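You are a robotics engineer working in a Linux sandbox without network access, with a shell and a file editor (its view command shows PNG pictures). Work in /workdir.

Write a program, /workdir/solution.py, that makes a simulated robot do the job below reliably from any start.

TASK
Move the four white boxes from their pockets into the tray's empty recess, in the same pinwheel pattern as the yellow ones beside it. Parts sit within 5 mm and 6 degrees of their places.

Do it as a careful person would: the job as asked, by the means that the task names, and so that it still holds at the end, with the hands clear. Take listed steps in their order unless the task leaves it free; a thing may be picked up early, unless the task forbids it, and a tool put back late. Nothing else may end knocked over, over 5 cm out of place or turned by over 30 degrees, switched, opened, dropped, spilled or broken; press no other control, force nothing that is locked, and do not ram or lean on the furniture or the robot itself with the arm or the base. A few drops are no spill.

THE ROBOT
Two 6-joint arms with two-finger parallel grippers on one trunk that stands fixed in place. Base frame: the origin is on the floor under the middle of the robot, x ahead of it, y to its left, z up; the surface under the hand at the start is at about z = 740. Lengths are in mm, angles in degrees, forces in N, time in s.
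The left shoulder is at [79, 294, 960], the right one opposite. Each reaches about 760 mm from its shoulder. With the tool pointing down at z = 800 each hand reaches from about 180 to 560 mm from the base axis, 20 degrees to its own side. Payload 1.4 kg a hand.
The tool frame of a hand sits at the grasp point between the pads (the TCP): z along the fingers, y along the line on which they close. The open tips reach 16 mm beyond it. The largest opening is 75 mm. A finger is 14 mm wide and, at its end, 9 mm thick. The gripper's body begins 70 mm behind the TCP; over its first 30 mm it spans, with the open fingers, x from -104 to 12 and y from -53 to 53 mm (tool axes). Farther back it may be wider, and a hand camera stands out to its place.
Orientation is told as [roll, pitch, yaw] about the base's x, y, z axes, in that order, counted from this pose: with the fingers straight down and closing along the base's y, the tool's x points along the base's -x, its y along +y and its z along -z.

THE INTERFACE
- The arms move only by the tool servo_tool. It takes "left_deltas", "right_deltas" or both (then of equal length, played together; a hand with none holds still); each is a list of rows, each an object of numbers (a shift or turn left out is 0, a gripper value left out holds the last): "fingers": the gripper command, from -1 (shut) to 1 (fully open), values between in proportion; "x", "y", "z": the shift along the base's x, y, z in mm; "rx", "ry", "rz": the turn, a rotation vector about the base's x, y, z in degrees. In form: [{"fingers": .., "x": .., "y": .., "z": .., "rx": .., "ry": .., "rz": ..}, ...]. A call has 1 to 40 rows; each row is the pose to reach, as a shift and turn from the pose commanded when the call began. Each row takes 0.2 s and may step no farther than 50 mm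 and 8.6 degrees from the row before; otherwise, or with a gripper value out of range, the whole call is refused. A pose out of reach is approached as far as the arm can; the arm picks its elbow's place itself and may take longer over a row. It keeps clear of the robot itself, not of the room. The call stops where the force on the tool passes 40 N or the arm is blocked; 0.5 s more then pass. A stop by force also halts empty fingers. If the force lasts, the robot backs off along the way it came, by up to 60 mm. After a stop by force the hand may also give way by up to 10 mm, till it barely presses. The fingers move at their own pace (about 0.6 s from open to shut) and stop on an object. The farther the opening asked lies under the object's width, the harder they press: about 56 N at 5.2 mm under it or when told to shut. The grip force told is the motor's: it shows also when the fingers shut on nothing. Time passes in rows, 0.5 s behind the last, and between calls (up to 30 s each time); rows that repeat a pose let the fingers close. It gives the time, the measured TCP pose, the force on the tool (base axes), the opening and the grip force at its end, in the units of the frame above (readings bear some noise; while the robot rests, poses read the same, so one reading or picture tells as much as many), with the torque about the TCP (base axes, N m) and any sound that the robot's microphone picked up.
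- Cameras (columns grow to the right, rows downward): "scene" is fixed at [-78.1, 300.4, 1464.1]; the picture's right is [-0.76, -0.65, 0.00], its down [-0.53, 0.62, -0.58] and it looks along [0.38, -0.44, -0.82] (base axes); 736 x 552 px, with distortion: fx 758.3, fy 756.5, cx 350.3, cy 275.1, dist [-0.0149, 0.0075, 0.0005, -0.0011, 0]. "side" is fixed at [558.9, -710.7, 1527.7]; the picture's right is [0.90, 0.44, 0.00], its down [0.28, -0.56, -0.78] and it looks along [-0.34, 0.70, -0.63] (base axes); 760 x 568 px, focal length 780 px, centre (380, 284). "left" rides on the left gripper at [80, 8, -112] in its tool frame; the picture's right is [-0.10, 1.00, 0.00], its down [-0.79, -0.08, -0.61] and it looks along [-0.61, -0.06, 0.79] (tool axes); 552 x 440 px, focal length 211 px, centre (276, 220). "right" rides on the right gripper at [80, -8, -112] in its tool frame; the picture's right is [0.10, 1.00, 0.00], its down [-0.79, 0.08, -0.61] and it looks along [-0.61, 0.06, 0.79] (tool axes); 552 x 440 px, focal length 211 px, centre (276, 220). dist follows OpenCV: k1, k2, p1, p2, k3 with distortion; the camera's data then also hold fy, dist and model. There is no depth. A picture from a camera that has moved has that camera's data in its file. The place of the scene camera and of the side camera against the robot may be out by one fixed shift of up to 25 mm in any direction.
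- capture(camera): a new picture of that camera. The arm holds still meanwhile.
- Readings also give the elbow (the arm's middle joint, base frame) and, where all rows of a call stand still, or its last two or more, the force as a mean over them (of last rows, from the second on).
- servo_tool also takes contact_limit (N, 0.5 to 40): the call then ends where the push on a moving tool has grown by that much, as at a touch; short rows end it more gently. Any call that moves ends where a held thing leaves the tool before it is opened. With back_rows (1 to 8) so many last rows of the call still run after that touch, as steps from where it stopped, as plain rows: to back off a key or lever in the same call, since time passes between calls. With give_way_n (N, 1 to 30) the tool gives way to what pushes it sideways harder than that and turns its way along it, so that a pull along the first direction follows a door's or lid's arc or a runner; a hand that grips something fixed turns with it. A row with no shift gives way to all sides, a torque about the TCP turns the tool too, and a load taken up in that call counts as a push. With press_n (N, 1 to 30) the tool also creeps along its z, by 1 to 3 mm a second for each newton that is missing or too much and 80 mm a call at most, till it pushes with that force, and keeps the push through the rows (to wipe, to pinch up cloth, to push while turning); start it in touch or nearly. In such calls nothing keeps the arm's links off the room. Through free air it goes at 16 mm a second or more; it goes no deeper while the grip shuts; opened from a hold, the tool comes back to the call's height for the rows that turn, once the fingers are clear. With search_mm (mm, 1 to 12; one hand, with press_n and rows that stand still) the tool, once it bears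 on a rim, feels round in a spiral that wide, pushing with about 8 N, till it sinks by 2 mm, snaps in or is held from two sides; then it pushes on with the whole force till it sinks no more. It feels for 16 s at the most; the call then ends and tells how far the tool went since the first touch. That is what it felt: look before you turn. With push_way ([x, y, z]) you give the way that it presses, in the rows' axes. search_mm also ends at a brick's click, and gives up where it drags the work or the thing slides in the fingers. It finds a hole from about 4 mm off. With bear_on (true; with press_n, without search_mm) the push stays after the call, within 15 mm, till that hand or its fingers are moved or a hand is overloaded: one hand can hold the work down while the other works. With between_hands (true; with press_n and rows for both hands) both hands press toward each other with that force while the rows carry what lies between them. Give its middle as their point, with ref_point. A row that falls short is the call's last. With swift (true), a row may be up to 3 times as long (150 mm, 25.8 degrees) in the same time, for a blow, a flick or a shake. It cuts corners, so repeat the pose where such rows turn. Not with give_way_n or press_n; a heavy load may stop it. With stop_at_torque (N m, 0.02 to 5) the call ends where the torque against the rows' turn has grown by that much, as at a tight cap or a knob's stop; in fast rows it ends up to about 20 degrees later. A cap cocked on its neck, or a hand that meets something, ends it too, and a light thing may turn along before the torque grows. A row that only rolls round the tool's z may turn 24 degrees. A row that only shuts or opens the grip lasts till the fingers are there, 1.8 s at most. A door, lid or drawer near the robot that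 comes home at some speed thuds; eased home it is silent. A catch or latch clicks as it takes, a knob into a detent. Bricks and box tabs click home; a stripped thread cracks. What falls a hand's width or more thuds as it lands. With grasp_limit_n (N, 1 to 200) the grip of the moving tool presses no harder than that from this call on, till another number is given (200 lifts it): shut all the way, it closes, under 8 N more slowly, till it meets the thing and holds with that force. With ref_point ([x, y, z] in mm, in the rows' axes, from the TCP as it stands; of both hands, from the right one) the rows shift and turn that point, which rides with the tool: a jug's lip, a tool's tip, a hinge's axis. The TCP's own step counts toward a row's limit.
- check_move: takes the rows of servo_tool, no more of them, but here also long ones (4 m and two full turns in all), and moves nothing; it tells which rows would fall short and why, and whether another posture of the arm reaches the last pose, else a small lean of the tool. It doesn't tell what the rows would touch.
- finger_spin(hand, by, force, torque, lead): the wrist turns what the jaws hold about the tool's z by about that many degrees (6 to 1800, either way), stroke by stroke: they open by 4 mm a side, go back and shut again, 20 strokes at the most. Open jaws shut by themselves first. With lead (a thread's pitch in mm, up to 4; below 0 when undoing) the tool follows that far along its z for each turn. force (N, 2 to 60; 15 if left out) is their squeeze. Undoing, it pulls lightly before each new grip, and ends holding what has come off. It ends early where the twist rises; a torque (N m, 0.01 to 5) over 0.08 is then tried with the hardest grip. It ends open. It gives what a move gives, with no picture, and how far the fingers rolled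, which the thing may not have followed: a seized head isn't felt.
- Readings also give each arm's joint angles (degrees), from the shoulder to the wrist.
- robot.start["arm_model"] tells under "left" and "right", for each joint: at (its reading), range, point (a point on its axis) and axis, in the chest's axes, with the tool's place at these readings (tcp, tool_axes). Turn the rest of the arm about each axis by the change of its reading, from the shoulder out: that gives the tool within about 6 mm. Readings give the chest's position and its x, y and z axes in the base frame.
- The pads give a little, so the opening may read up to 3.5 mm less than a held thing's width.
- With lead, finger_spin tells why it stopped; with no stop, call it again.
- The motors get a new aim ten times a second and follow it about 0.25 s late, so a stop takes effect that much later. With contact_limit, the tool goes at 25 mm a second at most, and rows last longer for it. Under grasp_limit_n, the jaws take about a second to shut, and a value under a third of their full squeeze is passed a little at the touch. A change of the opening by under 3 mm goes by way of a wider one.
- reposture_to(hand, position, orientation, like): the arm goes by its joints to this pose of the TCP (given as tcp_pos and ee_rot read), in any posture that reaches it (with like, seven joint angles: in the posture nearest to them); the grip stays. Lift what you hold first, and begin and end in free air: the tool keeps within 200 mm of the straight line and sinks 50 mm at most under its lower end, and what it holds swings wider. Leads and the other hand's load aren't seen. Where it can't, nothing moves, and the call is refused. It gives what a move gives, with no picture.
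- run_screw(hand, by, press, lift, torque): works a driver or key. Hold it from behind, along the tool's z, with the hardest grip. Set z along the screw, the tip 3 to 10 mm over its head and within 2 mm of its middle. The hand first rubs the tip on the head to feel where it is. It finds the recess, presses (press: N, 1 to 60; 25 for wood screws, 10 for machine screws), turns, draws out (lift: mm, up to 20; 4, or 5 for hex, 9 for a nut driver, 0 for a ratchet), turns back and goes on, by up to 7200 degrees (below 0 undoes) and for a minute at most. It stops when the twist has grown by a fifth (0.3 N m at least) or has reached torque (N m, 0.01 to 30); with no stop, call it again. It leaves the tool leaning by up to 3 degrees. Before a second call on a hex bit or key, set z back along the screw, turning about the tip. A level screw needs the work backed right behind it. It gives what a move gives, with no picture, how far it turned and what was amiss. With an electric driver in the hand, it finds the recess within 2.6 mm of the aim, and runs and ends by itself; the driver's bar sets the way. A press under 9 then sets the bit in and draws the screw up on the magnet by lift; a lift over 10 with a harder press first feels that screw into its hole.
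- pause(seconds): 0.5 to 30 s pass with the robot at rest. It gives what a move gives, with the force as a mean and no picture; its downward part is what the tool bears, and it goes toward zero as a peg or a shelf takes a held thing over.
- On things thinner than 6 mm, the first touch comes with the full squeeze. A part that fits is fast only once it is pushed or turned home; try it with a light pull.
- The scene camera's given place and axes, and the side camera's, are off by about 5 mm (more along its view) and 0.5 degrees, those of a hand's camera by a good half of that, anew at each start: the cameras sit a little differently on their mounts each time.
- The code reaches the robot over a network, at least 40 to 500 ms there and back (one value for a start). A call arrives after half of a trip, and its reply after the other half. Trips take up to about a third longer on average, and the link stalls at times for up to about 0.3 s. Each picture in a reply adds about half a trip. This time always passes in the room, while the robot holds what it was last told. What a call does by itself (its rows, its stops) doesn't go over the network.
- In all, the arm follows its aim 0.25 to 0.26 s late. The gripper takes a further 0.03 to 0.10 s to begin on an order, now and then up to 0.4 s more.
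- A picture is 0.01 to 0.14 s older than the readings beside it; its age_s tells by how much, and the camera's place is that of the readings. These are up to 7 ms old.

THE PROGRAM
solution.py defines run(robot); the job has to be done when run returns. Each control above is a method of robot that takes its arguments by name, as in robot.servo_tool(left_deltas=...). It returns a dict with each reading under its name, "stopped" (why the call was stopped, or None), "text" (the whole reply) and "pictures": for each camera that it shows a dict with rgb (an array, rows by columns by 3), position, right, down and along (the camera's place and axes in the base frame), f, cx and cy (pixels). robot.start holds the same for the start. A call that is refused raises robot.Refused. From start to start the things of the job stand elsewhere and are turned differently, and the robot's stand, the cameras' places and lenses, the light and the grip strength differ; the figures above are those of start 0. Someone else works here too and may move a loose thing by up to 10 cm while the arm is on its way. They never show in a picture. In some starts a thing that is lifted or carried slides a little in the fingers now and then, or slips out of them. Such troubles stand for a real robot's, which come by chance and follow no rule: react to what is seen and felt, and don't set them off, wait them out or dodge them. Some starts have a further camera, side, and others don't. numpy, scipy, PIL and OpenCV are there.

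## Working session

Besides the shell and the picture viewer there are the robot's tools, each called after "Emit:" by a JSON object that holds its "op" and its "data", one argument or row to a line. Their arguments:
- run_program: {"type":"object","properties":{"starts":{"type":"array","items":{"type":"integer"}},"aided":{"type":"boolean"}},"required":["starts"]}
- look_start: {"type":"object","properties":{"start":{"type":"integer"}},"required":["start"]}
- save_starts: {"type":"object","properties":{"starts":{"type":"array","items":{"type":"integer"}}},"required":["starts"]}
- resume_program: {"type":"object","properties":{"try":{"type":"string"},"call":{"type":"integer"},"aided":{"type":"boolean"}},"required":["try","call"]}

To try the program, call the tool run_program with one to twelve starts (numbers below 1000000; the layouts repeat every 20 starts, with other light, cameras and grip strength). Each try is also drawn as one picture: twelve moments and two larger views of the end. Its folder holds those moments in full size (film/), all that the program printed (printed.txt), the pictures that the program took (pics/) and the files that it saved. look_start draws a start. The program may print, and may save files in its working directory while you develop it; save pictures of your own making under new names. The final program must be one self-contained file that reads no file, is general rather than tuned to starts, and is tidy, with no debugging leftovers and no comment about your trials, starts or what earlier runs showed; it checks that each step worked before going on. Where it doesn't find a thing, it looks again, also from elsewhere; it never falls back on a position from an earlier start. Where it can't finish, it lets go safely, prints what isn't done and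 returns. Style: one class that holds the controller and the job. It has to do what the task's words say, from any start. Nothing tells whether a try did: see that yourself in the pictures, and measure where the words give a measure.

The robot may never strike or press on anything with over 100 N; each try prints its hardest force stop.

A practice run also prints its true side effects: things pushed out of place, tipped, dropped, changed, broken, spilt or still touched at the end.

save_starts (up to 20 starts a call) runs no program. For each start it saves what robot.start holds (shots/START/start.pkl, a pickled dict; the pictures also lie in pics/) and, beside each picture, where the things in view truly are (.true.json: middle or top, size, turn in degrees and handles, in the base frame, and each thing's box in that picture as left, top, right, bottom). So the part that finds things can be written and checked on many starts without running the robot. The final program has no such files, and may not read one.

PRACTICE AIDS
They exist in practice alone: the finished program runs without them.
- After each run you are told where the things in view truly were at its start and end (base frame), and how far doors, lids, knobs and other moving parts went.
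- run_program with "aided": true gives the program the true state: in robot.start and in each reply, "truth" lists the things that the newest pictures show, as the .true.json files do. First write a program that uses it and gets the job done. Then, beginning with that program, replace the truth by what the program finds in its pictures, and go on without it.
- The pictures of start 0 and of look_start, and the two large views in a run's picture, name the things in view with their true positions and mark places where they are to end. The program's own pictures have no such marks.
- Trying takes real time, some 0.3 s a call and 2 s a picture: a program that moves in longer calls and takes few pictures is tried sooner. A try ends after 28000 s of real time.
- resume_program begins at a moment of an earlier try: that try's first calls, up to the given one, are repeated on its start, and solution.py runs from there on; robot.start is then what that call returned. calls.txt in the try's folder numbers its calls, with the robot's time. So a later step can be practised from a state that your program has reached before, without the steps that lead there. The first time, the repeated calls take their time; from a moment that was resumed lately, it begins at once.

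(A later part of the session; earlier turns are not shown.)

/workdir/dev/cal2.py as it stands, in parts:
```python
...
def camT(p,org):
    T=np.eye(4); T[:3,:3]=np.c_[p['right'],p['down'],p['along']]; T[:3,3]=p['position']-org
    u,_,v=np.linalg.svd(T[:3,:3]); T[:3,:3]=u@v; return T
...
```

```bash
cd /workdir; cat > dev/p0_head.py <<'E'
"""Packs four white boxes into the tray's empty recess, in the pattern of the yellow ones.

The arms' readings are some millimetres and degrees off, so the work is steered by the hand
cameras: in each picture the edges of tray, fingers and boxes are fitted to their known shapes.
Poses are 4 x 4 matrices, in millimetres. The tray frame has its origin on the table under the
tray's middle, x from the pockets toward the recesses and z up.
"""
from itertools import product
from types import SimpleNamespace

import cv2
import numpy as np
from scipy.spatial.transform import Rotation

HANDS = ("left", "right")
TABLE_Z = 740.0

# The tray and the boxes, in the tray frame.
TRAY_HALF = np.array([120.0, 160.0])
TRAY_TOP = 12.0
FLOOR = 7.0
POCKETS = [np.array([-72.0, 52.0 * k]) for k in range(-2, 3)]
POCKET_HALF = np.array([29.0, 15.0])
RECESS = np.array([55.0, -64.25])
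RECESS_HALF = np.array([43.6, 43.6])
PATTERN = np.array([55.0, 64.25])
PATTERN_HALF = np.array([42.6, 42.6, 11.0])
HANDLE_BARS = [((0.0, 149.0 * side, 48.0), (56.0, 6.0, 6.0)) for side in (-1, 1)] + [
    ((50.0 * end, 149.0 * side, 27.0), (6.0, 6.0, 27.0)) for side in (-1, 1) for end in (-1, 1)]
BOX_HALF = np.array([28.0, 14.0, 11.0])

# A finger's outline in the tool frame, y counted from its pad: camera-side edge and sloping edge.
FINGER_FRONT = np.array([[7, 2.0, 16], [7, 3.8, 6], [7, 7.3, -13], [7, 17.7, -37], [7, 22.0, -47]])
FINGER_BACK = np.array([[7, 0, 16], [-8.5, 0, 16], [-20, 0, 3.5], [-35.5, 0, -13.5], [-70, 0, -40]])
DOWNWARD = np.diag([-1.0, 1.0, -1.0, 1.0])

# How an edge shows in a picture.
YELLOW, RIM, GROOVE, STEP, DARK = range(5)


def shift(x=0.0, y=0.0, z=0.0):
    pose = np.eye(4)
    pose[:3, 3] = x, y, z
    return pose


def turn(x=0.0, y=0.0, z=0.0):
    pose = np.eye(4)
    pose[:3, :3] = Rotation.from_rotvec([x, y, z], degrees=True).as_matrix()
    return pose


def inverse(pose):
    return np.linalg.inv(pose)


def carried(pose, points):
    return np.asarray(points) @ pose[:3, :3].T + pose[:3, 3]


def heading(pose):
    return np.degrees(np.arctan2(pose[1, 0], pose[0, 0]))


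def rotation_vector(matrix):
    return Rotation.from_matrix(matrix[:3, :3]).as_rotvec(degrees=True)


def gap(goal, pose):
    """Shift and turn that lead from pose to goal, in the axes that both are given in."""
    return np.r_[goal[:3, 3] - pose[:3, 3], rotation_vector(goal[:3, :3] @ pose[:3, :3].T)]


def moved(pose, step):
    """The pose after a shift and a turn about its own origin, both in the outer axes."""
    result = turn(*step[3:]) @ pose
    result[:3, 3] = pose[:3, 3] + step[:3]
    return result


def edge(start, end, outward, kind, spacing=4.0, margin=2.5):
    """Samples of a straight edge, one row each: point, direction, outward direction, kind."""
    start, end = np.asarray(start, float), np.asarray(end, float)
    length = np.linalg.norm(end - start)
    along = (end - start) / length
    reach = np.linspace(margin, length - margin, max(2, round(length / spacing)))
    return np.c_[start + reach[:, None] * along, np.tile(np.r_[along, outward, kind], (len(reach), 1))]


def sides(middle, half):
    """The four sides of a level rectangle: both ends and the outward direction."""
    for axis, sign in product((0, 1), (-1, 1)):
        outward, along = sign * np.eye(2)[axis], np.eye(2)[1 - axis]
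        centre = middle + outward * half[:2]
        yield centre - along * half[:2], centre + along * half[:2], outward


E
cat > dev/p1_vision.py <<'E'
    # ---- Pictures and edge fitting

    @staticmethod
    def develop(picture):
        """A picture with the layers that the edge search uses, and its camera's pose as read."""
        rgb = cv2.GaussianBlur(picture["rgb"].astype(np.float32), (0, 0), 0.6)
        red, green, blue = cv2.split(rgb)
        total = red + green + blue + 20
        yellowness = (np.minimum(red, green) - blue) / total
        greenness = (green - red) / total
        read = shift(*picture["position"])
        axes = np.c_[picture["right"], picture["down"], picture["along"]]
        read[:3, :3] = Rotation.from_matrix(axes).as_matrix()
        return SimpleNamespace(
            rgb=rgb, tint=cv2.merge([yellowness, greenness, np.log(total)]), read=read,
            focal=picture["f"], centre=np.array([picture["cx"], picture["cy"]]) - 0.5,
            clear=np.ones(total.shape, np.uint8))

    @staticmethod
    def pixels(view, points):
        """Where points, given in the camera's frame, show in the picture."""
        return points[..., :2] / np.maximum(points[..., 2:], 1.0) * view.focal + view.centre

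    @staticmethod
    def sample(layer, pixels):
        pixels = pixels.astype(np.float32)
        flat = pixels.reshape(len(pixels), -1, 2)
        values = cv2.remap(layer, flat[..., 0], flat[..., 1], cv2.INTER_LINEAR)
        return values.reshape(pixels.shape[:-1] + layer.shape[2:])

    @staticmethod
    def hidden(eye, points, solids):
        """Which points lie behind or in one of the solids, each a pose and a half size."""
        result = np.zeros(len(points), bool)
        for pose, half in solids:
            local = inverse(pose)
            origin = carried(local, eye)
            ray = carried(local, points) - origin + 1e-9
            first, second = (-half - origin) / ray, (half - origin) / ray
            enter, leave = np.minimum(first, second).max(1), np.maximum(first, second).min(1)
            result |= (enter < leave) & (enter < 1) & (leave > 0)
        return result

    def profiles(self, view, pose, edges, window):
        """For each edge sample in sight, how much it looks like its edge at offsets across it."""
        points = carried(pose, edges[:, :3])
        spot = self.pixels(view, points)
        height, width = view.clear.shape
        seen = (points[:, 2] > 25) & np.all((spot > 3) & (spot < [width - 4, height - 4]), axis=1)
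        column, row = spot[seen].round().astype(int).T
        seen[seen] = (view.clear[row, column] > 0) | (edges[seen, 9] == DARK)
        edges, spot = edges[seen], spot[seen]
        if not len(edges):
            return None
        along = self.pixels(view, carried(pose, edges[:, :3] + edges[:, 3:6])) - spot
        along /= np.linalg.norm(along, axis=1, keepdims=True) + 1e-9
        across = np.c_[-along[:, 1], along[:, 0]]
        outward = self.pixels(view, carried(pose, edges[:, :3] + edges[:, 6:9])) - spot
        across *= np.where((outward * across).sum(1) < 0, -1, 1)[:, None]
        offsets = np.arange(-window - 2, window + 2.01, 0.25)
        grid = (spot[:, None, None] + across[:, None, None] * offsets[:, None, None]
                + along[:, None, None] * np.array([-1.5, 0.0, 1.5])[:, None])
        rgb, tint = self.sample(view.rgb, grid).mean(2), self.sample(view.tint, grid).mean(2)
        level = rgb.mean(2)
        step = np.linalg.norm(rgb[:, 5:-11] - rgb[:, 11:-5], axis=2) / (level.mean(1)[:, None] + 10)
        drop = tint[:, :-16] - tint[:, 16:]
        groove = (np.minimum(level[:, 2:-14], level[:, 14:-2]) - level[:, 8:-8]) / (level[:, 8:-8] + 10)
        by_kind = np.stack([step * np.clip(drop[..., 0] / 0.15, 0, 1),
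                            step * np.clip(-drop[..., 1] / 0.04, 0, 1),
                            2 * groove, step, step * np.clip(-drop[..., 2] / 0.3, 0, 1)])
        response = by_kind[edges[:, 9].astype(int), np.arange(len(edges))]
        return SimpleNamespace(edges=edges, spot=spot, across=across, offsets=offsets[8:-8], response=response)

    @staticmethod
    def matches(found, window):
        """The best offset of each profile, to a fraction of a pixel, and whether it is a clear one."""
        response, offsets = found.response, found.offsets
        peak = np.zeros_like(response, bool)
        peak[:, 1:-1] = (response[:, 1:-1] > response[:, :-2]) & (response[:, 1:-1] >= response[:, 2:])
        merit = peak * np.sqrt(np.clip(response, 0, 0.6)) * np.exp(-0.5 * (offsets / window) ** 2)
        best = np.clip(merit.argmax(1), 1, len(offsets) - 2)
        rows = np.arange(len(best))
        before, top, after = (response[rows, best + k] for k in (-1, 0, 1))
        fraction = np.clip(0.5 * (before - after) / (before - 2 * top + after - 1e-9), -1, 1)
        return offsets[best] + 0.25 * fraction, peak[rows, best] & (top > 0.06)

    def fit(self, view, pose, edges_from, spread, windows, prior=None):
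        """Fits a body's pose in the camera's frame to its edges in the picture.

        edges_from(eye) gives the edge samples that show from that point, in the body's frame.
        spread tells how far the body may lie from prior: along and about its own axes.
        Returns the pose, the share of samples that agree with it and their number.
        """
        prior = pose if prior is None else prior
        stiffness = np.diag(1 / np.square(np.asarray(spread, float)))
        share = agreeing = 0
        for window in windows:
            found = self.profiles(view, pose, edges_from(inverse(pose)[:3, 3]), window)
            if found is None:
                return pose, 0.0, 0
            offset, clear = self.matches(found, window)
            goal = found.spot + found.across * offset[:, None]
            local, across, scale = found.edges[:, :3], found.across, max(0.35, window / 4)
            for _ in range(5):
                points = carried(pose, local)
                miss = ((goal - self.pixels(view, points)) * across).sum(1)
                pull = np.c_[across, -(across * points[:, :2]).sum(1) / points[:, 2]]
                pull = (pull * view.focal / points[:, 2:]) @ pose[:3, :3]
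                slope = np.c_[pull, np.radians(np.cross(local, pull))]
                weight = clear / (1 + (miss / scale) ** 2) / (3 * scale) ** 2
                home = gap(inverse(pose) @ prior, np.eye(4))
                step = np.linalg.solve(slope.T @ (slope * weight[:, None]) + stiffness,
                                       slope.T @ (miss * weight) + stiffness @ home)
                pose = pose @ moved(np.eye(4), step)
            agree = clear & (np.abs(miss) < 0.8)
            share, agreeing = agree.mean(), int(agree.sum())
        return pose, share, agreeing

    def slid_into_place(self, view, pose, edges, window):
        """The pose after the swing of the camera that lays the edges best onto the picture's."""
        found = self.profiles(view, pose, edges, window)
        if found is None:
            return pose
        response = cv2.dilate(np.clip(found.response, 0, 0.3).astype(np.float32), np.ones((1, 17)))
        steps = np.arange(-window, window + 1, 2.0)
        swings = np.array(list(product(steps, steps, np.arange(-4.5, 5, 1.5) * window / 30)))
        x, y = ((found.spot - view.centre) / view.focal).T
        flow = np.stack([np.c_[1 + x * x, x * y], np.c_[x * y, 1 + y * y],
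                         np.radians(np.c_[-y, x]) * view.focal])
        index = ((swings @ (flow * found.across).sum(2) + window) * 4).round().astype(int)
        inside = (index >= 0) & (index < response.shape[1])
        votes = (response[np.arange(len(x)), np.clip(index, 0, response.shape[1] - 1)] * inside).sum(1)
        right, down, roll = swings[votes.argmax()]
        return turn(np.degrees(-down / view.focal), np.degrees(right / view.focal), roll) @ pose

    # ---- The shapes

    def solids(self, without=None, margin=0.0):
        """All that stands on or beside the tray, as poses and half sizes."""
        result = [(shift(*PATTERN, FLOOR + BOX_HALF[2]), PATTERN_HALF)]
        result += [(shift(*middle), np.array(half)) for middle, half in HANDLE_BARS]
        result += [(box.pose, box.half) for box in self.boxes if box is not without]
        return [(pose, half + margin) for pose, half in result]

    def tray_edges(self, eye):
        rows = []
        for start, end, outward in sides(np.zeros(2), TRAY_HALF):
            facing = (eye[:2] - start) @ outward > 0
            for z, kind in ((0.0, RIM), (TRAY_TOP, STEP)) if facing else ((TRAY_TOP, RIM),):
                rows.append(edge([*start, z], [*end, z], [*outward, 0], kind, 7, 14))
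        hollows = [(RECESS, RECESS_HALF)] + [
            (pocket, POCKET_HALF) for pocket in POCKETS
            if all(np.linalg.norm(box.pose[:2, 3] - pocket) > 20 for box in self.boxes)]
        for middle, half in hollows:
            for start, end, outward in sides(middle, half):
                z = TRAY_TOP if (eye[:2] - start) @ outward > 0 else (TRAY_TOP + FLOOR) / 2
                rows.append(edge([*start, z], [*end, z], [*outward, 0], GROOVE, 5, 4))
        top = FLOOR + 2 * BOX_HALF[2]
        for start, end, outward in sides(PATTERN, PATTERN_HALF):
            facing = (eye[:2] - start) @ outward > 0
            rows.append(edge([*start, top], [*end, top], [*outward, 0], STEP if facing else YELLOW, 6))
        rows = np.vstack(rows)
        solids = self.solids(margin=1.5)
        solids[0] = (solids[0][0], PATTERN_HALF - 0.2)
        solids.append((shift(z=FLOOR / 2), np.r_[TRAY_HALF, FLOOR / 2] - 0.2))
        return rows[~self.hidden(eye, rows[:, :3], solids)]

    def box_edges(self, box, pose, eye):
        """The box's edges that show from eye, in its own frame; a resting box's foot is left out."""
        rows, normals = [], np.eye(3)
        for axis, first, second in product(range(3), (-1, 1), (-1, 1)):
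            faces = first * normals[axis - 1], second * normals[axis - 2]
            middle = (faces[0] + faces[1]) * box.half
            sight = (eye - middle) / np.linalg.norm(eye - middle)
            narrow, wide = sorted(faces, key=lambda face: face @ sight)
            foot = middle[2] < 0 and box is not self.held
            sliver = 0 < narrow @ sight < 0.08 and wide[2] == 0
            if wide @ sight > 0.08 and not foot and not sliver:
                run = normals[axis] * box.half
                rows.append(edge(middle - run, middle + run, narrow, STEP, 2.5))
        rows = np.vstack(rows)
        solids = self.solids(without=box, margin=1.2) + [(shift(z=TRAY_TOP / 2), np.r_[TRAY_HALF, TRAY_TOP / 2])]
        return rows[~self.hidden(carried(pose, eye), carried(pose, rows[:, :3]), solids)]

    @staticmethod
    def finger_outline(opening, side):
        return [(line + [0, opening / 2, 0]) * [1, side, 1] for line in (FINGER_FRONT, FINGER_BACK)]

    def finger_edges(self, opening):
        rows = []
        for side in (-1, 1):
            front, back = self.finger_outline(opening, side)
            for line, outward in ((front, side), (back[:4], -side)):
                rows += [edge(start, end, [0, outward, 0], DARK, 1.5, 2)
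                         for start, end in zip(line[:-1], line[1:])]
        return np.vstack(rows)

    def mask_gripper(self, view, hand, opening):
        """Marks what the hand's own fingers and body hide."""
        to_camera = inverse(self.mount[hand])
        for side in (-1, 1):
            front, back = self.finger_outline(opening, side)
            outline = self.pixels(view, carried(to_camera, np.vstack([front[::-1], back])))
            cv2.fillPoly(view.clear, [outline.round().astype(np.int32)], 0)
        body = [[7, -70, -47], [7, 70, -47], [7, 70, -110], [7, -70, -110]]
        cv2.fillPoly(view.clear, [self.pixels(view, carried(to_camera, body)).round().astype(np.int32)], 0)
        view.clear = cv2.erode(view.clear, np.ones((7, 7), np.uint8))

    def calibrate(self, view, hand, opening):
        """Finds from the open fingers where the camera really sits on the hand."""
        edges = self.finger_edges(opening)
        nominal = inverse(self.read_mount[hand])
        trials = [self.fit(view, shift(z=depth) @ nominal, lambda eye: edges, [6, 6, 6, 0.2, 0.2, 0.2],
                           (12, 8, 5, 3, 2, 1.5), nominal) for depth in (-8, 0, 8)]
        pose, share, _ = max(trials, key=lambda trial: trial[1])
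        if share > self.mount_share[hand]:
            self.mount[hand], self.mount_share[hand] = inverse(pose), share

    # ---- Finding the tray

    def fit_tray(self, view, guess, window):
        """Fits the tray's pose in the camera's frame, from a guess that is off by window pixels."""
        pose = self.slid_into_place(view, guess, self.tray_edges(inverse(guess)[:3, 3]), window)
        return self.fit(view, pose, self.tray_edges, [25, 25, 15, 4, 4, 4], (7, 5, 3, 2, 1.5), guess)

    def yellow_spots(self, view):
        """The base-frame places of yellow patches as large as the pattern, the likeliest first."""
        count, labels = cv2.connectedComponents(
            cv2.morphologyEx((view.tint[..., 0] > 0.2).astype(np.uint8), cv2.MORPH_CLOSE, np.ones((5, 5))))
        spots = []
        for label in range(1, count):
            rows, columns = np.nonzero(labels == label)
            rays = np.c_[(np.c_[columns, rows] - view.centre) / view.focal, np.ones(len(rows))]
            rays = rays @ view.read[:3, :3].T
            if len(rows) < 80 or rays[:, 2].max() > -0.2:
                continue
            points = view.read[:3, 3] + rays * (TABLE_Z + FLOOR + 18 - view.read[2, 3]) / rays[:, 2:]
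            middle, size, _ = cv2.minAreaRect(points[:, :2].astype(np.float32))
            if 25 < min(size) and max(size) < 150 and 100 < middle[0] < 800 and abs(middle[1]) < 550:
                spots.append((np.abs(np.array(size) - 90).sum(), np.array(middle)))
        return [middle for _, middle in sorted(spots, key=lambda spot: spot[0])]

    def find_tray(self, view):
        """The tray's pose in the camera's frame, found afresh; None where it doesn't show."""
        trials = []
        for spot in self.yellow_spots(view)[:2]:
            guesses = [inverse(view.read) @ shift(*spot, TABLE_Z) @ turn(z=angle) @ shift(*-PATTERN)
                       for angle in range(0, 360, 6)]
            guesses.sort(key=lambda guess: -self.tray_likeness(view, guess))
            trials += [self.fit_tray(view, guess, 24) for guess in guesses[:4]]
        pose, share, count = max(trials, key=lambda trial: trial[2], default=(None, 0, 0))
        return pose if share > 0.45 and count > 70 else None

    def tray_likeness(self, view, pose):
        """How far the mat is green just outside the tray's outline and not inside it."""
        ring = np.vstack([np.linspace(start, end, 15) for start, end, _ in sides(np.zeros(2), TRAY_HALF)])
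        green = []
        for scale in (1.1, 0.9):
            spot = self.pixels(view, carried(pose, np.c_[ring * scale, np.full(len(ring), TRAY_TOP)]))
            green.append(self.sample(view.tint, spot[None])[0, :, 1] > 0.04)
        return green[0].sum() - 2 * green[1].sum()

E
cat > dev/off.py <<'E'
"""offline helper: builds the class from the parts"""
import pickle,glob,json,sys
src=open('/workdir/dev/p0_head.py').read()+"class V:\n"+open('/workdir/dev/p1_vision.py').read()
import os
if os.path.exists('/workdir/dev/p2_boxes.py'): src+=open('/workdir/dev/p2_boxes.py').read()
exec(src)
np.set_printoptions(precision=2,suppress=True,linewidth=220)
def read_pose(r,h):
    T=shift(*r[h+'_tcp_pos']); T[:3,:3]=Rotation.from_euler('xyz',r[h+'_ee_rot'],degrees=True).as_matrix(); return T@DOWNWARD
def make(st):
    v=V(); v.boxes=[]; v.held=None
    v.read_mount={h:inverse(read_pose(st,h))@v.develop(st['pictures'][h]).read for h in HANDS}
    v.mount=dict(v.read_mount); v.mount_share={h:0 for h in HANDS}
    return v
def draw(v,view,items,k=2,crop=None):
    im=cv2.resize(view.rgb[...,::-1].clip(0,255).astype(np.uint8),None,fx=k,fy=k,interpolation=cv2.INTER_CUBIC)
    for pose,edges,col in items:
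        for u in v.pixels(view,carried(pose,edges[:,:3])):
            if abs(u).max()<2000: cv2.circle(im,tuple((((u+.5)*k-.5)*16).astype(int).tolist()),12,col,-1,cv2.LINE_AA,4)
    if crop: im=im[crop[0]*k:crop[1]*k,crop[2]*k:crop[3]*k]
    return im
E
cat > dev/t1.py <<'E'
from off import *
import time
for s in range(20):
    st=pickle.load(open(f'/workdir/shots/{s}/start.pkl','rb')); v=make(st)
    tr=[t for f in glob.glob(f'/workdir/shots/{s}/pics/*.true.json') for t in json.load(open(f))['things'] if t['name']=='pallet tray'][0]['centre']
    for h in HANDS:
        t=time.time()
        view=v.develop(st['pictures'][h]); v.calibrate(view,h,st[h+'_opening']); v.mask_gripper(view,h,st[h+'_opening'])
        p=v.find_tray(view)
        o=f"{s} {h:5s} mount {gap(v.mount[h],v.read_mount[h])} {v.mount_share[h]:.2f}"
        if p is not None:
            p,sh,n=v.fit(view,p,v.tray_edges,[25,25,15,4,4,4],(1.5,))
            cam=shift(tr[0],tr[1],740)@inverse(p)
            o+=f" tray {sh:.2f} {n} err {gap(cam@inverse(v.mount[h]),read_pose(st,h)).round(1)}"
        print(o,f'{time.time()-t:.1f}s')
E
cd dev; python3 t1.py
```

```text
0 left  mount [-1.11  1.21  3.63 -0.02  0.05 -0.  ] 0.49 tray 0.77 355 err [-2.   2.3  5.  -0.6  0.7  2.2] 1.2s
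0 right mount [-0.13  0.69  0.64 -0.02  0.05  0.  ] 0.79 tray 0.72 327 err [-2.2 -4.8  3.9 -0.7  1.8  0.2] 1.0s
1 left  mount [-3.71  0.81  8.43 -0.05 -0.01  0.03] 0.51 tray 0.77 336 err [-0.1  5.   2.3  0.   0.7 -1.3] 1.0s
1 right mount [-1.52  2.04  4.16 -0.07  0.05  0.03] 0.81 tray 0.84 387 err [ 1.3 -7.5  5.7 -1.8  2.7 -1. ] 1.3s
2 left  mount [-0.28  3.56  2.43 -0.02 -0.01 -0.01] 0.62 tray 0.71 314 err [-0.4  1.4  3.4  0.8 -2.4  0.5] 1.3s
2 right mount [-3.13  0.65  6.05 -0.06  0.09  0.03] 0.79 tray 0.72 316 err [-4.1 -2.4  3.5 -1.8 -0.6  0.4] 1.3s
3 left  mount [-2.79 -0.53  7.62  0.03  0.06 -0.02] 0.66 tray 0.72 299 err [-0.   3.9  1.5 -0.  -0.7 -2.1] 1.3s
3 right mount [-0.75  3.52  4.88  0.09  0.04 -0.04] 0.74 tray 0.68 306 err [-3.4 -0.2  5.1 -0.4 -0.   2.9] 1.2s
4 left  mount [ 5.    0.02  0.75  0.01  0.03 -0.02] 0.64 tray 0.75 293 err [ 0.3 11.1 -0.7  1.1 -0.7 -1.6] 1.2s
4 right mount [-2.63 -0.14  2.67  0.13  0.   -0.07] 0.74 tray 0.74 304 err [ 0.5 -4.   4.2  0.3  1.4  2.4] 1.3s
5 left  mount [ 3.71  3.19 -0.29  0.05  0.01 -0.06] 0.55 tray 0.76 236 err [  9.1   8.3 -10.3   2.4   0.7   2.1] 1.1s
5 right mount [ 0.16  0.08  3.46  0.07  0.04 -0.06] 0.67 tray 0.53 196 err [-7.5 -2.5  8.  -1.2  4.   2.1] 1.0s
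6 left  mount [ 2.22 -2.08  2.07  0.02  0.03 -0.03] 0.60 tray 0.65 212 err [ 2.2  3.2 -0.2  1.9 -3.1 -1. ] 1.1s
6 right mount [ 0.35  0.74  4.96 -0.01  0.01 -0.01] 0.77 tray 0.74 336 err [-0.4 -1.2  6.7 -1.2 -1.1 -3.1] 1.2s
7 left  mount [ 0.21  1.85  3.98 -0.02  0.04  0.02] 0.76 tray 0.70 315 err [ -4.6 -12.5   0.9  -2.8  -5.    7.3] 1.2s
7 right mount [ 1.06  1.7   5.71 -0.05  0.03  0.02] 0.79 tray 0.89 464 err [-1.   2.5  4.4  0.9 -3.5 -0.8] 1.3s
8 left  mount [-6.72  0.29  7.89  0.12  0.05 -0.05] 0.76 tray 0.63 271 err [-7.1 -5.9  4.3 -0.6 -3.4 -1.6] 1.5s
8 right mount [-1.24 -0.68  5.5  -0.04  0.    0.02] 0.77 tray 0.72 333 err [-2.9  2.   4.9 -0.5 -1.1 -4.2] 1.6s
9 left  mount [-0.57  2.1   2.15 -0.03  0.06 -0.01] 0.65 tray 0.72 299 err [-3.9  2.8  1.  -1.7  1.2  3.5] 1.5s
9 right mount [ 0.12 -1.41  2.26 -0.12  0.05  0.05] 0.81 tray 0.73 372 err [-2.4  2.3  8.4 -0.8 -4.6  0.7] 1.7s
10 left  mount [-0.18 -2.06  6.55 -0.05  0.03  0.02] 0.59 tray 0.56 207 err [-27.2  19.7  -9.7   3.7  -5.5   4.1] 1.5s
10 right mount [ 0.97  0.46  6.49 -0.03  0.05  0.02] 0.79 tray 0.75 334 err [-4.3 -3.5  6.2 -3.  -0.1  2. ] 1.4s
11 left  mount [-0.67 -3.87  3.85  0.04  0.04 -0.04] 0.53 tray 0.69 290 err [ 0.1  4.4  0.7 -0.1 -0.5 -1.9] 1.6s
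11 right mount [-3.4  -0.73  3.35  0.    0.05 -0.01] 0.80 tray 0.78 351 err [  4.  -10.1   4.1  -1.9   2.3  -6. ] 1.6s
12 left  mount [-0.44  0.14  6.79  0.01 -0.01 -0.02] 0.51 tray 0.68 285 err [1.5 4.2 4.7 0.2 0.5 1.7] 1.6s
12 right mount [ 3.12 -1.84 -3.53 -0.    0.09  0.  ] 0.84 0.2s
13 left  mount [-4.01 -0.69  4.85 -0.01 -0.05 -0.  ] 0.58 tray 0.76 247 err [-0.6  1.8  2.6  0.3 -1.9 -1.2] 1.4s
13 right mount [-3.8  -1.54  4.96 -0.03  0.02  0.02] 0.73 tray 0.77 340 err [ 0.6 -2.1  2.5 -0.   1.2  0.7] 1.5s
14 left  mount [ 1.56  1.25  3.41  0.01  0.05 -0.01] 0.51 tray 0.71 312 err [-2.3  5.   2.9  0.1  0.3  1. ] 1.6s
14 right mount [-2.92 -1.4   4.54  0.01 -0.   -0.02] 0.76 tray 0.81 385 err [-0.3 -6.5  2.4 -1.3  2.3  2. ] 1.7s
15 left  mount [-0.77  0.73  3.31  0.1   0.03 -0.07] 0.49 tray 0.72 353 err [-2.1  2.2  6.1 -1.3  1.2 -1.8] 1.7s
15 right mount [ 4.9   2.39  0.58  0.05  0.04 -0.03] 0.82 1.8s
16 left  mount [ 0.83 -0.7   1.15 -0.14 -0.01  0.08] 0.61 tray 0.63 265 err [-4.4  3.8  3.1  2.  -0.1 -2.8] 1.6s
16 right mount [-3.63  1.73  5.04 -0.04  0.05  0.01] 0.76 tray 0.65 294 err [ 3.4 -6.2  5.6 -1.4  2.2  1.2] 1.7s
17 left  mount [ 1.85  2.45  2.36  0.01  0.05 -0.01] 0.54 tray 0.76 344 err [-1.7  8.1  5.1  3.9  0.2  1.7] 1.6s
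17 right mount [-0.9   0.08  3.49 -0.02  0.04 -0.  ] 0.73 tray 0.71 295 err [-2.6 -4.3  3.7 -1.4  0.6 -2.2] 1.6s
18 left  mount [ 6.09  0.65 -4.87  0.02  0.03 -0.03] 0.46 tray 0.76 259 err [ 5.8  4.8 -3.8 -0.3  1.1 -1. ] 1.4s
18 right mount [-0.16  0.48  3.78 -0.03 -0.01  0.02] 0.79 1.2s
19 left  mount [-1.56 -0.14  7.96  0.07  0.03 -0.02] 0.63 tray 0.67 261 err [-3.4 -6.1  5.4 -2.3 -0.8 -2.5] 1.3s
19 right mount [-0.49  1.03  4.26 -0.04  0.06  0.01] 0.74 tray 0.74 335 err [ 1.5 -4.1  7.9 -3.9  0.2  0.8] 1.4s
```

```bash
cd /workdir/dev; cat > t2.py <<'E'
from off import *
log=pickle.load(open('/workdir/runs/002_start0/log.pkl','rb')); st=log[0][1]; v=make(st); h='right'; w=75.1
view=v.develop(st['pictures'][h]); v.calibrate(view,h,w)
v.boxes=[SimpleNamespace(pose=shift(-72,y,18),half=BOX_HALF) for y in (-52,0,52)]
ims=[]
for t,r in log:
    w=r.get('right_opening',w)
    if t.startswith('cap right'):
        view=v.develop(r['pictures'][h]); v.calibrate(view,h,w) if w>70 else 0; v.mask_gripper(view,h,w)
        p,sh,n=v.fit_tray(view,inverse(view.read)@shift(377,110,740),24)
        tool=inverse(p)@inverse(v.mount[h]); rd=shift(-377,-110,-740)@view.read@inverse(v.read_mount[h])
        o=f'{w} {sh:.2f} {n} true {tool[:3,3]} err {gap(tool,rd).round(1)}'
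        it=[(p,v.tray_edges(inverse(p)[:3,3]),(0,0,255)),(inverse(v.mount[h]),v.finger_edges(w),(0,255,0))]
        for b in v.boxes:
            q,s2,n2=v.fit(view,p@b.pose,lambda e:v.box_edges(b,b.pose,e),[3,3,3,3,3,3],(4,3,2,1.5))
            o+=f'\n      {gap(inverse(p)@q,b.pose).round(1)} {s2:.2f} {n2}' if len(ims) in (1,7,8,10,11) else ''
            it.append((q,v.box_edges(b,b.pose,inverse(q)[:3,3]),(255,0,0)))
        print(o); ims.append(draw(v,view,it,3,(90,290,40,520)))
print(gap(v.mount[h],v.read_mount[h]))
cv2.imwrite('../pics/a.png',np.vstack([ims[3],ims[10]]))
E
python3 t2.py
```

```text
75.1 0.96 279 true [-11.88 -67.64 174.86] err [ 0.4 -6.8  1.8 -0.7  1.9  0.6]
75.1 0.95 259 true [  7.5  -67.2  156.85] err [ 0.3 -6.6  1.5 -0.5  1.9  0.7]
      [-0.1 -0.  -2.1 -0.1 -0.3  0.3] 0.91 60
      [-0.2  0.5 -1.9 -1.3  0.2  0.5] 0.95 76
      [-0.1  1.5 -2.  -0.3  0.2  0.4] 0.94 75
75.1 0.89 194 true [ 36.14 -72.97 102.81] err [-0.7 -8.1  1.4 -0.4  1.8  0.7]
75.1 0.90 160 true [ 36.03 -79.87  74.38] err [-1.4 -8.7  1.  -0.3  1.6  0.7]
75.1 0.78 114 true [ 51.76 -78.16  44.01] err [  0.3 -11.   -2.2  -1.2   2.2   1.1]
75.1 0.98 185 true [ 51.41 -76.59  73.27] err [  0.1 -11.   -0.9  -0.7   2.3   0.7]
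75.1 0.93 177 true [-66.22 -11.35  76.82] err [  5.5 -11.1  -2.6  -1.7   1.9   0.4]
75.1 0.89 195 true [-70.2   -8.8   79.91] err [ 1.9 -8.7 -1.  -1.3  2.   0.7]
      [ 1.3 -0.3 -1.6  1.8 -1.   0.2] 0.89 70
      [ 1.2  0.1 -1.  -1.1 -1.   0.1] 1.00 73
      [ 0.5  0.8 -0.5  0.2  0.2  0.1] 0.86 56
75.1 0.88 170 true [-70.85 -11.42  50.18] err [ 2.4 -9.5 -0.6 -1.1  2.1  0.7]
      [ 1.6 -0.8 -1.7  0.9 -1.4  0.7] 0.97 71
      [ 0.9 -0.  -0.5 -0.2 -0.7  0.1] 1.00 73
      [ 0.6  0.9 -0.5  0.1 -0.2 -0.1] 0.79 45
56.1 0.91 175 true [-68.26 -12.12  48.91] err [  3.5 -10.5  -0.7  -1.2   2.1   0.5]
37.9 0.89 178 true [-66.96  -9.36  52.64] err [  3.2 -10.3  -0.7  -1.2   2.1   0.6]
      [ 0.8 -0.1 -1.8  0.5 -1.4  0.4] 0.97 65
      [ 1.8  0.2 -0.2  0.4  0.2 -1.5] 0.51 30
      [ 1.   1.1 -0.8  0.  -0.9 -0.1] 0.90 78
28.3 0.88 177 true [-67.01  -5.69  53.47] err [ 3.3 -9.4 -0.8 -1.   2.1  0.6]
      [ 1.  -0.3 -2.2  0.6 -1.7  0.7] 0.99 83
      [ 1.9 -1.3  0.4 -0.7 -0.1  0.4] 0.52 34
      [ 0.8  0.8 -0.4 -0.3 -0.6 -0.1] 0.89 77
0.1 0.88 174 true [-69.26  -6.57  52.53] err [ 2.6 -9.4 -0.8 -1.1  2.2  0.7]
[ 0.18  0.68 -0.31 -0.03  0.05  0.01]
```

View /workdir/pics/a.png

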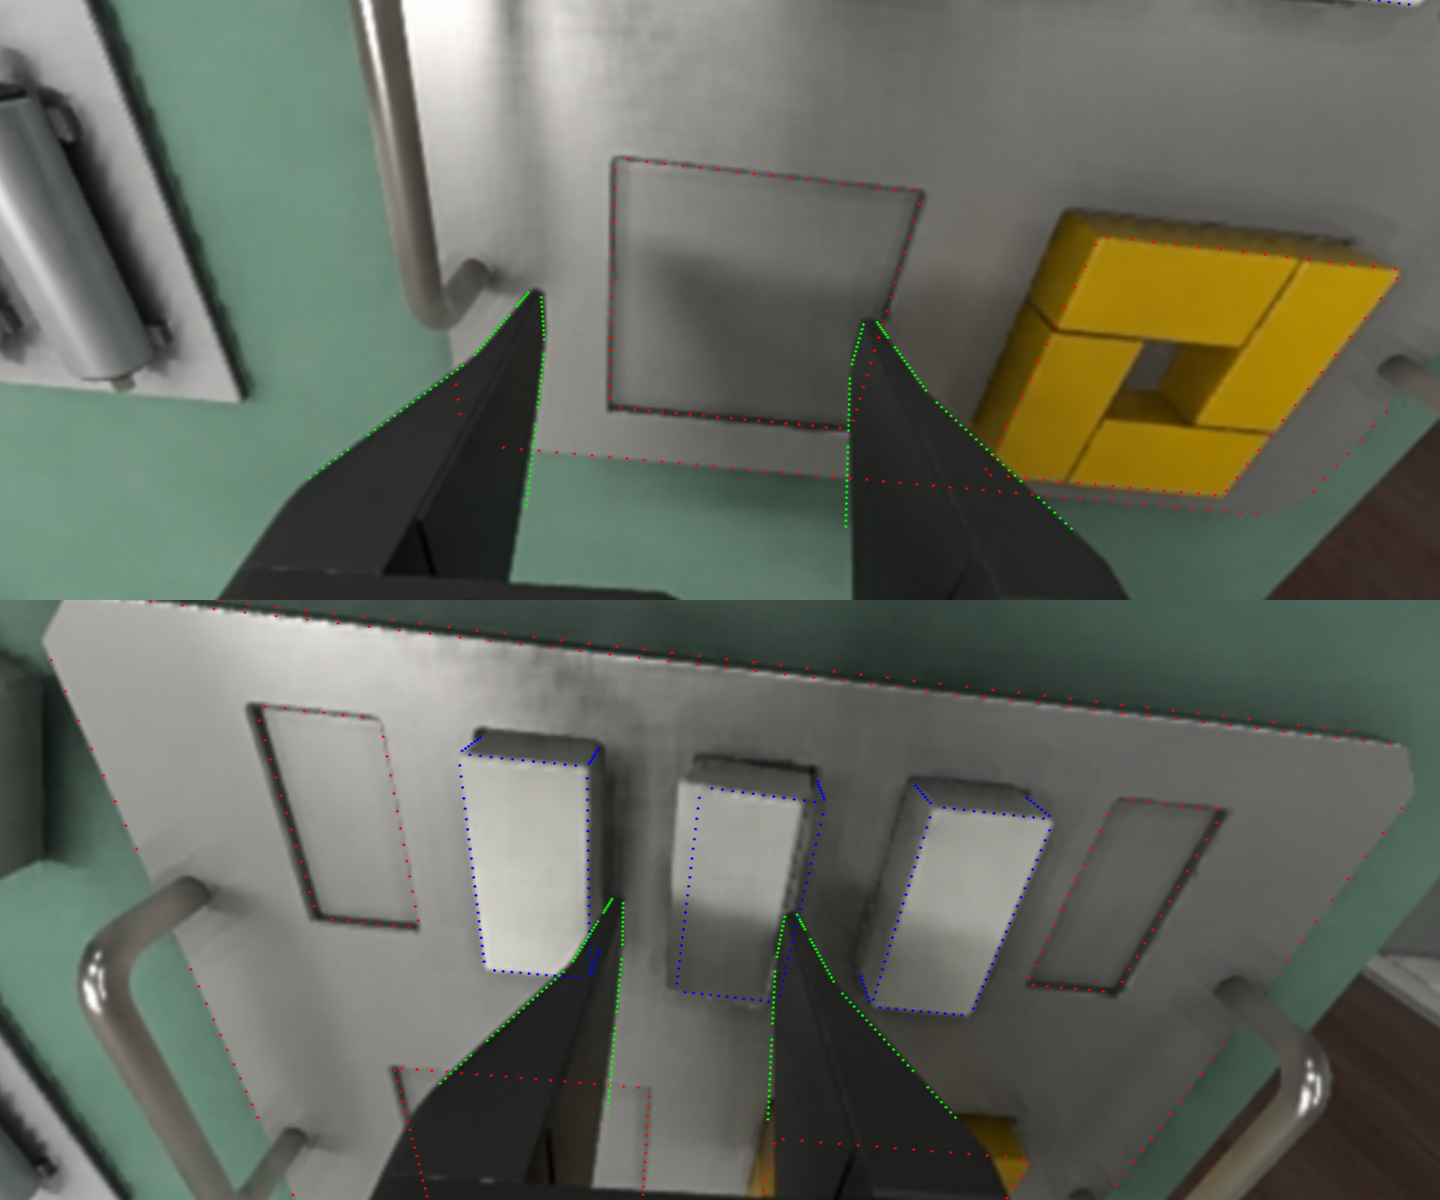

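```bash
cd /workdir; cat > dev/x_base.py <<'E'
    def __init__(s,robot):
        s.robot=robot; s.st=dict(robot.start); s.log=[('start',dict(robot.start))]; s.boxes=[]; s.held=None
        st=robot.start
        s.read_mount={h:inverse(s.read(h))@s.develop(st['pictures'][h]).read for h in HANDS}
        s.mount=dict(s.read_mount); s.mount_share={h:0 for h in HANDS}; s.err={h:np.zeros(6) for h in HANDS}
        t=[t for t in st['truth'] if t['name']=='pallet tray'][0]['centre']; s.tray=shift(t[0],t[1],740)
        s.boxes=[SimpleNamespace(pose=shift(*(np.array(t['centre'])-s.tray[:3,3]))@turn(z=t['yaw']+90),half=BOX_HALF) for t in st['truth'] if t['name']=='pallet box' and t['centre'][0]<s.tray[0,3]]
    def read(s,h):
        T=shift(*s.st[h+'_tcp_pos']); T[:3,:3]=Rotation.from_euler('xyz',s.st[h+'_ee_rot'],degrees=True).as_matrix(); return T@DOWNWARD
    def tool(s,h): return inverse(s.tray)@moved(s.read(h),s.err[h])
    def rows(s,h,steps,fingers=None,**kw):
        rows=[dict(zip(['x','y','z','rx','ry','rz'],map(float,d)),**({} if fingers is None else {'fingers':fingers})) for d in steps]
        r=s.robot.servo_tool(**{h+'_deltas':rows},**kw); s.st.update(r); s.log.append(('move',dict(r,hand=h,steps=np.array(steps),kw=kw)))
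        print('rel',h,np.round(steps[-1],1),'->',s.tool(h)[:3,3].round(1),'F',r[h+'_contact_force'],'op',r[h+'_opening'],r[h+'_grip_force'],r['stopped'],'t',r['clock'])
        return r
    def rel(s,h,d,step=25,hold=1,**kw):
        d=np.r_[d,np.zeros(6-len(d))]
        n=int(max(1,np.ceil(np.linalg.norm(d[:3])/step),np.ceil(np.linalg.norm(d[3:])/7)))
        return s.rows(h,[d*i/n for i in list(range(1,n+1))+[n]*hold],**kw)
    def goto(s,h,T,**kw): return s.rel(h,gap(T,s.tool(h)),**kw)
    def look(s,h,tag=''):
        r=s.robot.capture(camera=h); view=s.develop(r['pictures'][h]); w=s.st[h+'_opening']
        if w>70: s.calibrate(view,h,w)
        s.mask_gripper(view,h,w)
        rd=view.read@inverse(s.read_mount[h])
        p,sh,n=s.fit_tray(view,inverse(moved(rd,s.err[h])@s.mount[h])@s.tray,24)
        true=s.tray@inverse(p)@inverse(s.mount[h]); s.err[h]=gap(true,rd)
        s.log.append(('cap '+h,dict(r,true=true,rd=rd,tag=tag,w=w)))
        print('   look',tag,f'{sh:.2f}',n,'true',(inverse(s.tray)@true)[:3,3].round(1),rotation_vector(true@DOWNWARD).round(1),'err',s.err[h].round(1))
        view.tray=p
        return view
    def save(s): pickle.dump(s.log,open('log.pkl','wb'))
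import pickle
E
cat > dev/mkx.sh <<'E'
cd /workdir; (cat dev/p0_head.py; echo "class X:"; cat dev/p1_vision.py dev/x_base.py $1) > solution.py
E
cat > dev/x2.py <<'E'
def run(robot):
    x=X(robot)
    h='left' if x.tray[1,3]>50 else 'right'; o=HANDS[h=='left']
    x.rel(o,[-30,-200 if o=='right' else 200,0])
    P=lambda a,b,c,lean=0,yaw=0: shift(a,b,c)@turn(z=yaw)@turn(y=-lean)@DOWNWARD
    x.goto(h,P(-15,-40,110,10)); x.look(h)
    for lean in (0,20):
        for k in range(2): x.goto(h,P(-15,-40,55,lean)); x.look(h)
        x.rel(h,[0,0,0],fingers=0,hold=3)
        for k in range(9):
            x.rel(h,[0,0,-5]); x.look(h,'down')
        x.rel(h,[0,0,45],fingers=1)
    for k in range(2): x.goto(h,P(55,-64,60,20)); x.look(h)
    rng=np.random.default_rng(1); pos=np.zeros(6)
    for k in range(40):
        new=rng.normal(size=6)*[2,2,2.5,.5,.5,.8]; x.rel(h,new-pos); pos=new
        if k%2: x.look(h,'rand')
    for k in range(6): x.rel(h,[0,0,0])
    x.rel(h,[0,0,100]); x.save()
E
sh dev/mkx.sh dev/x2.py
```

```text
(no output)
```

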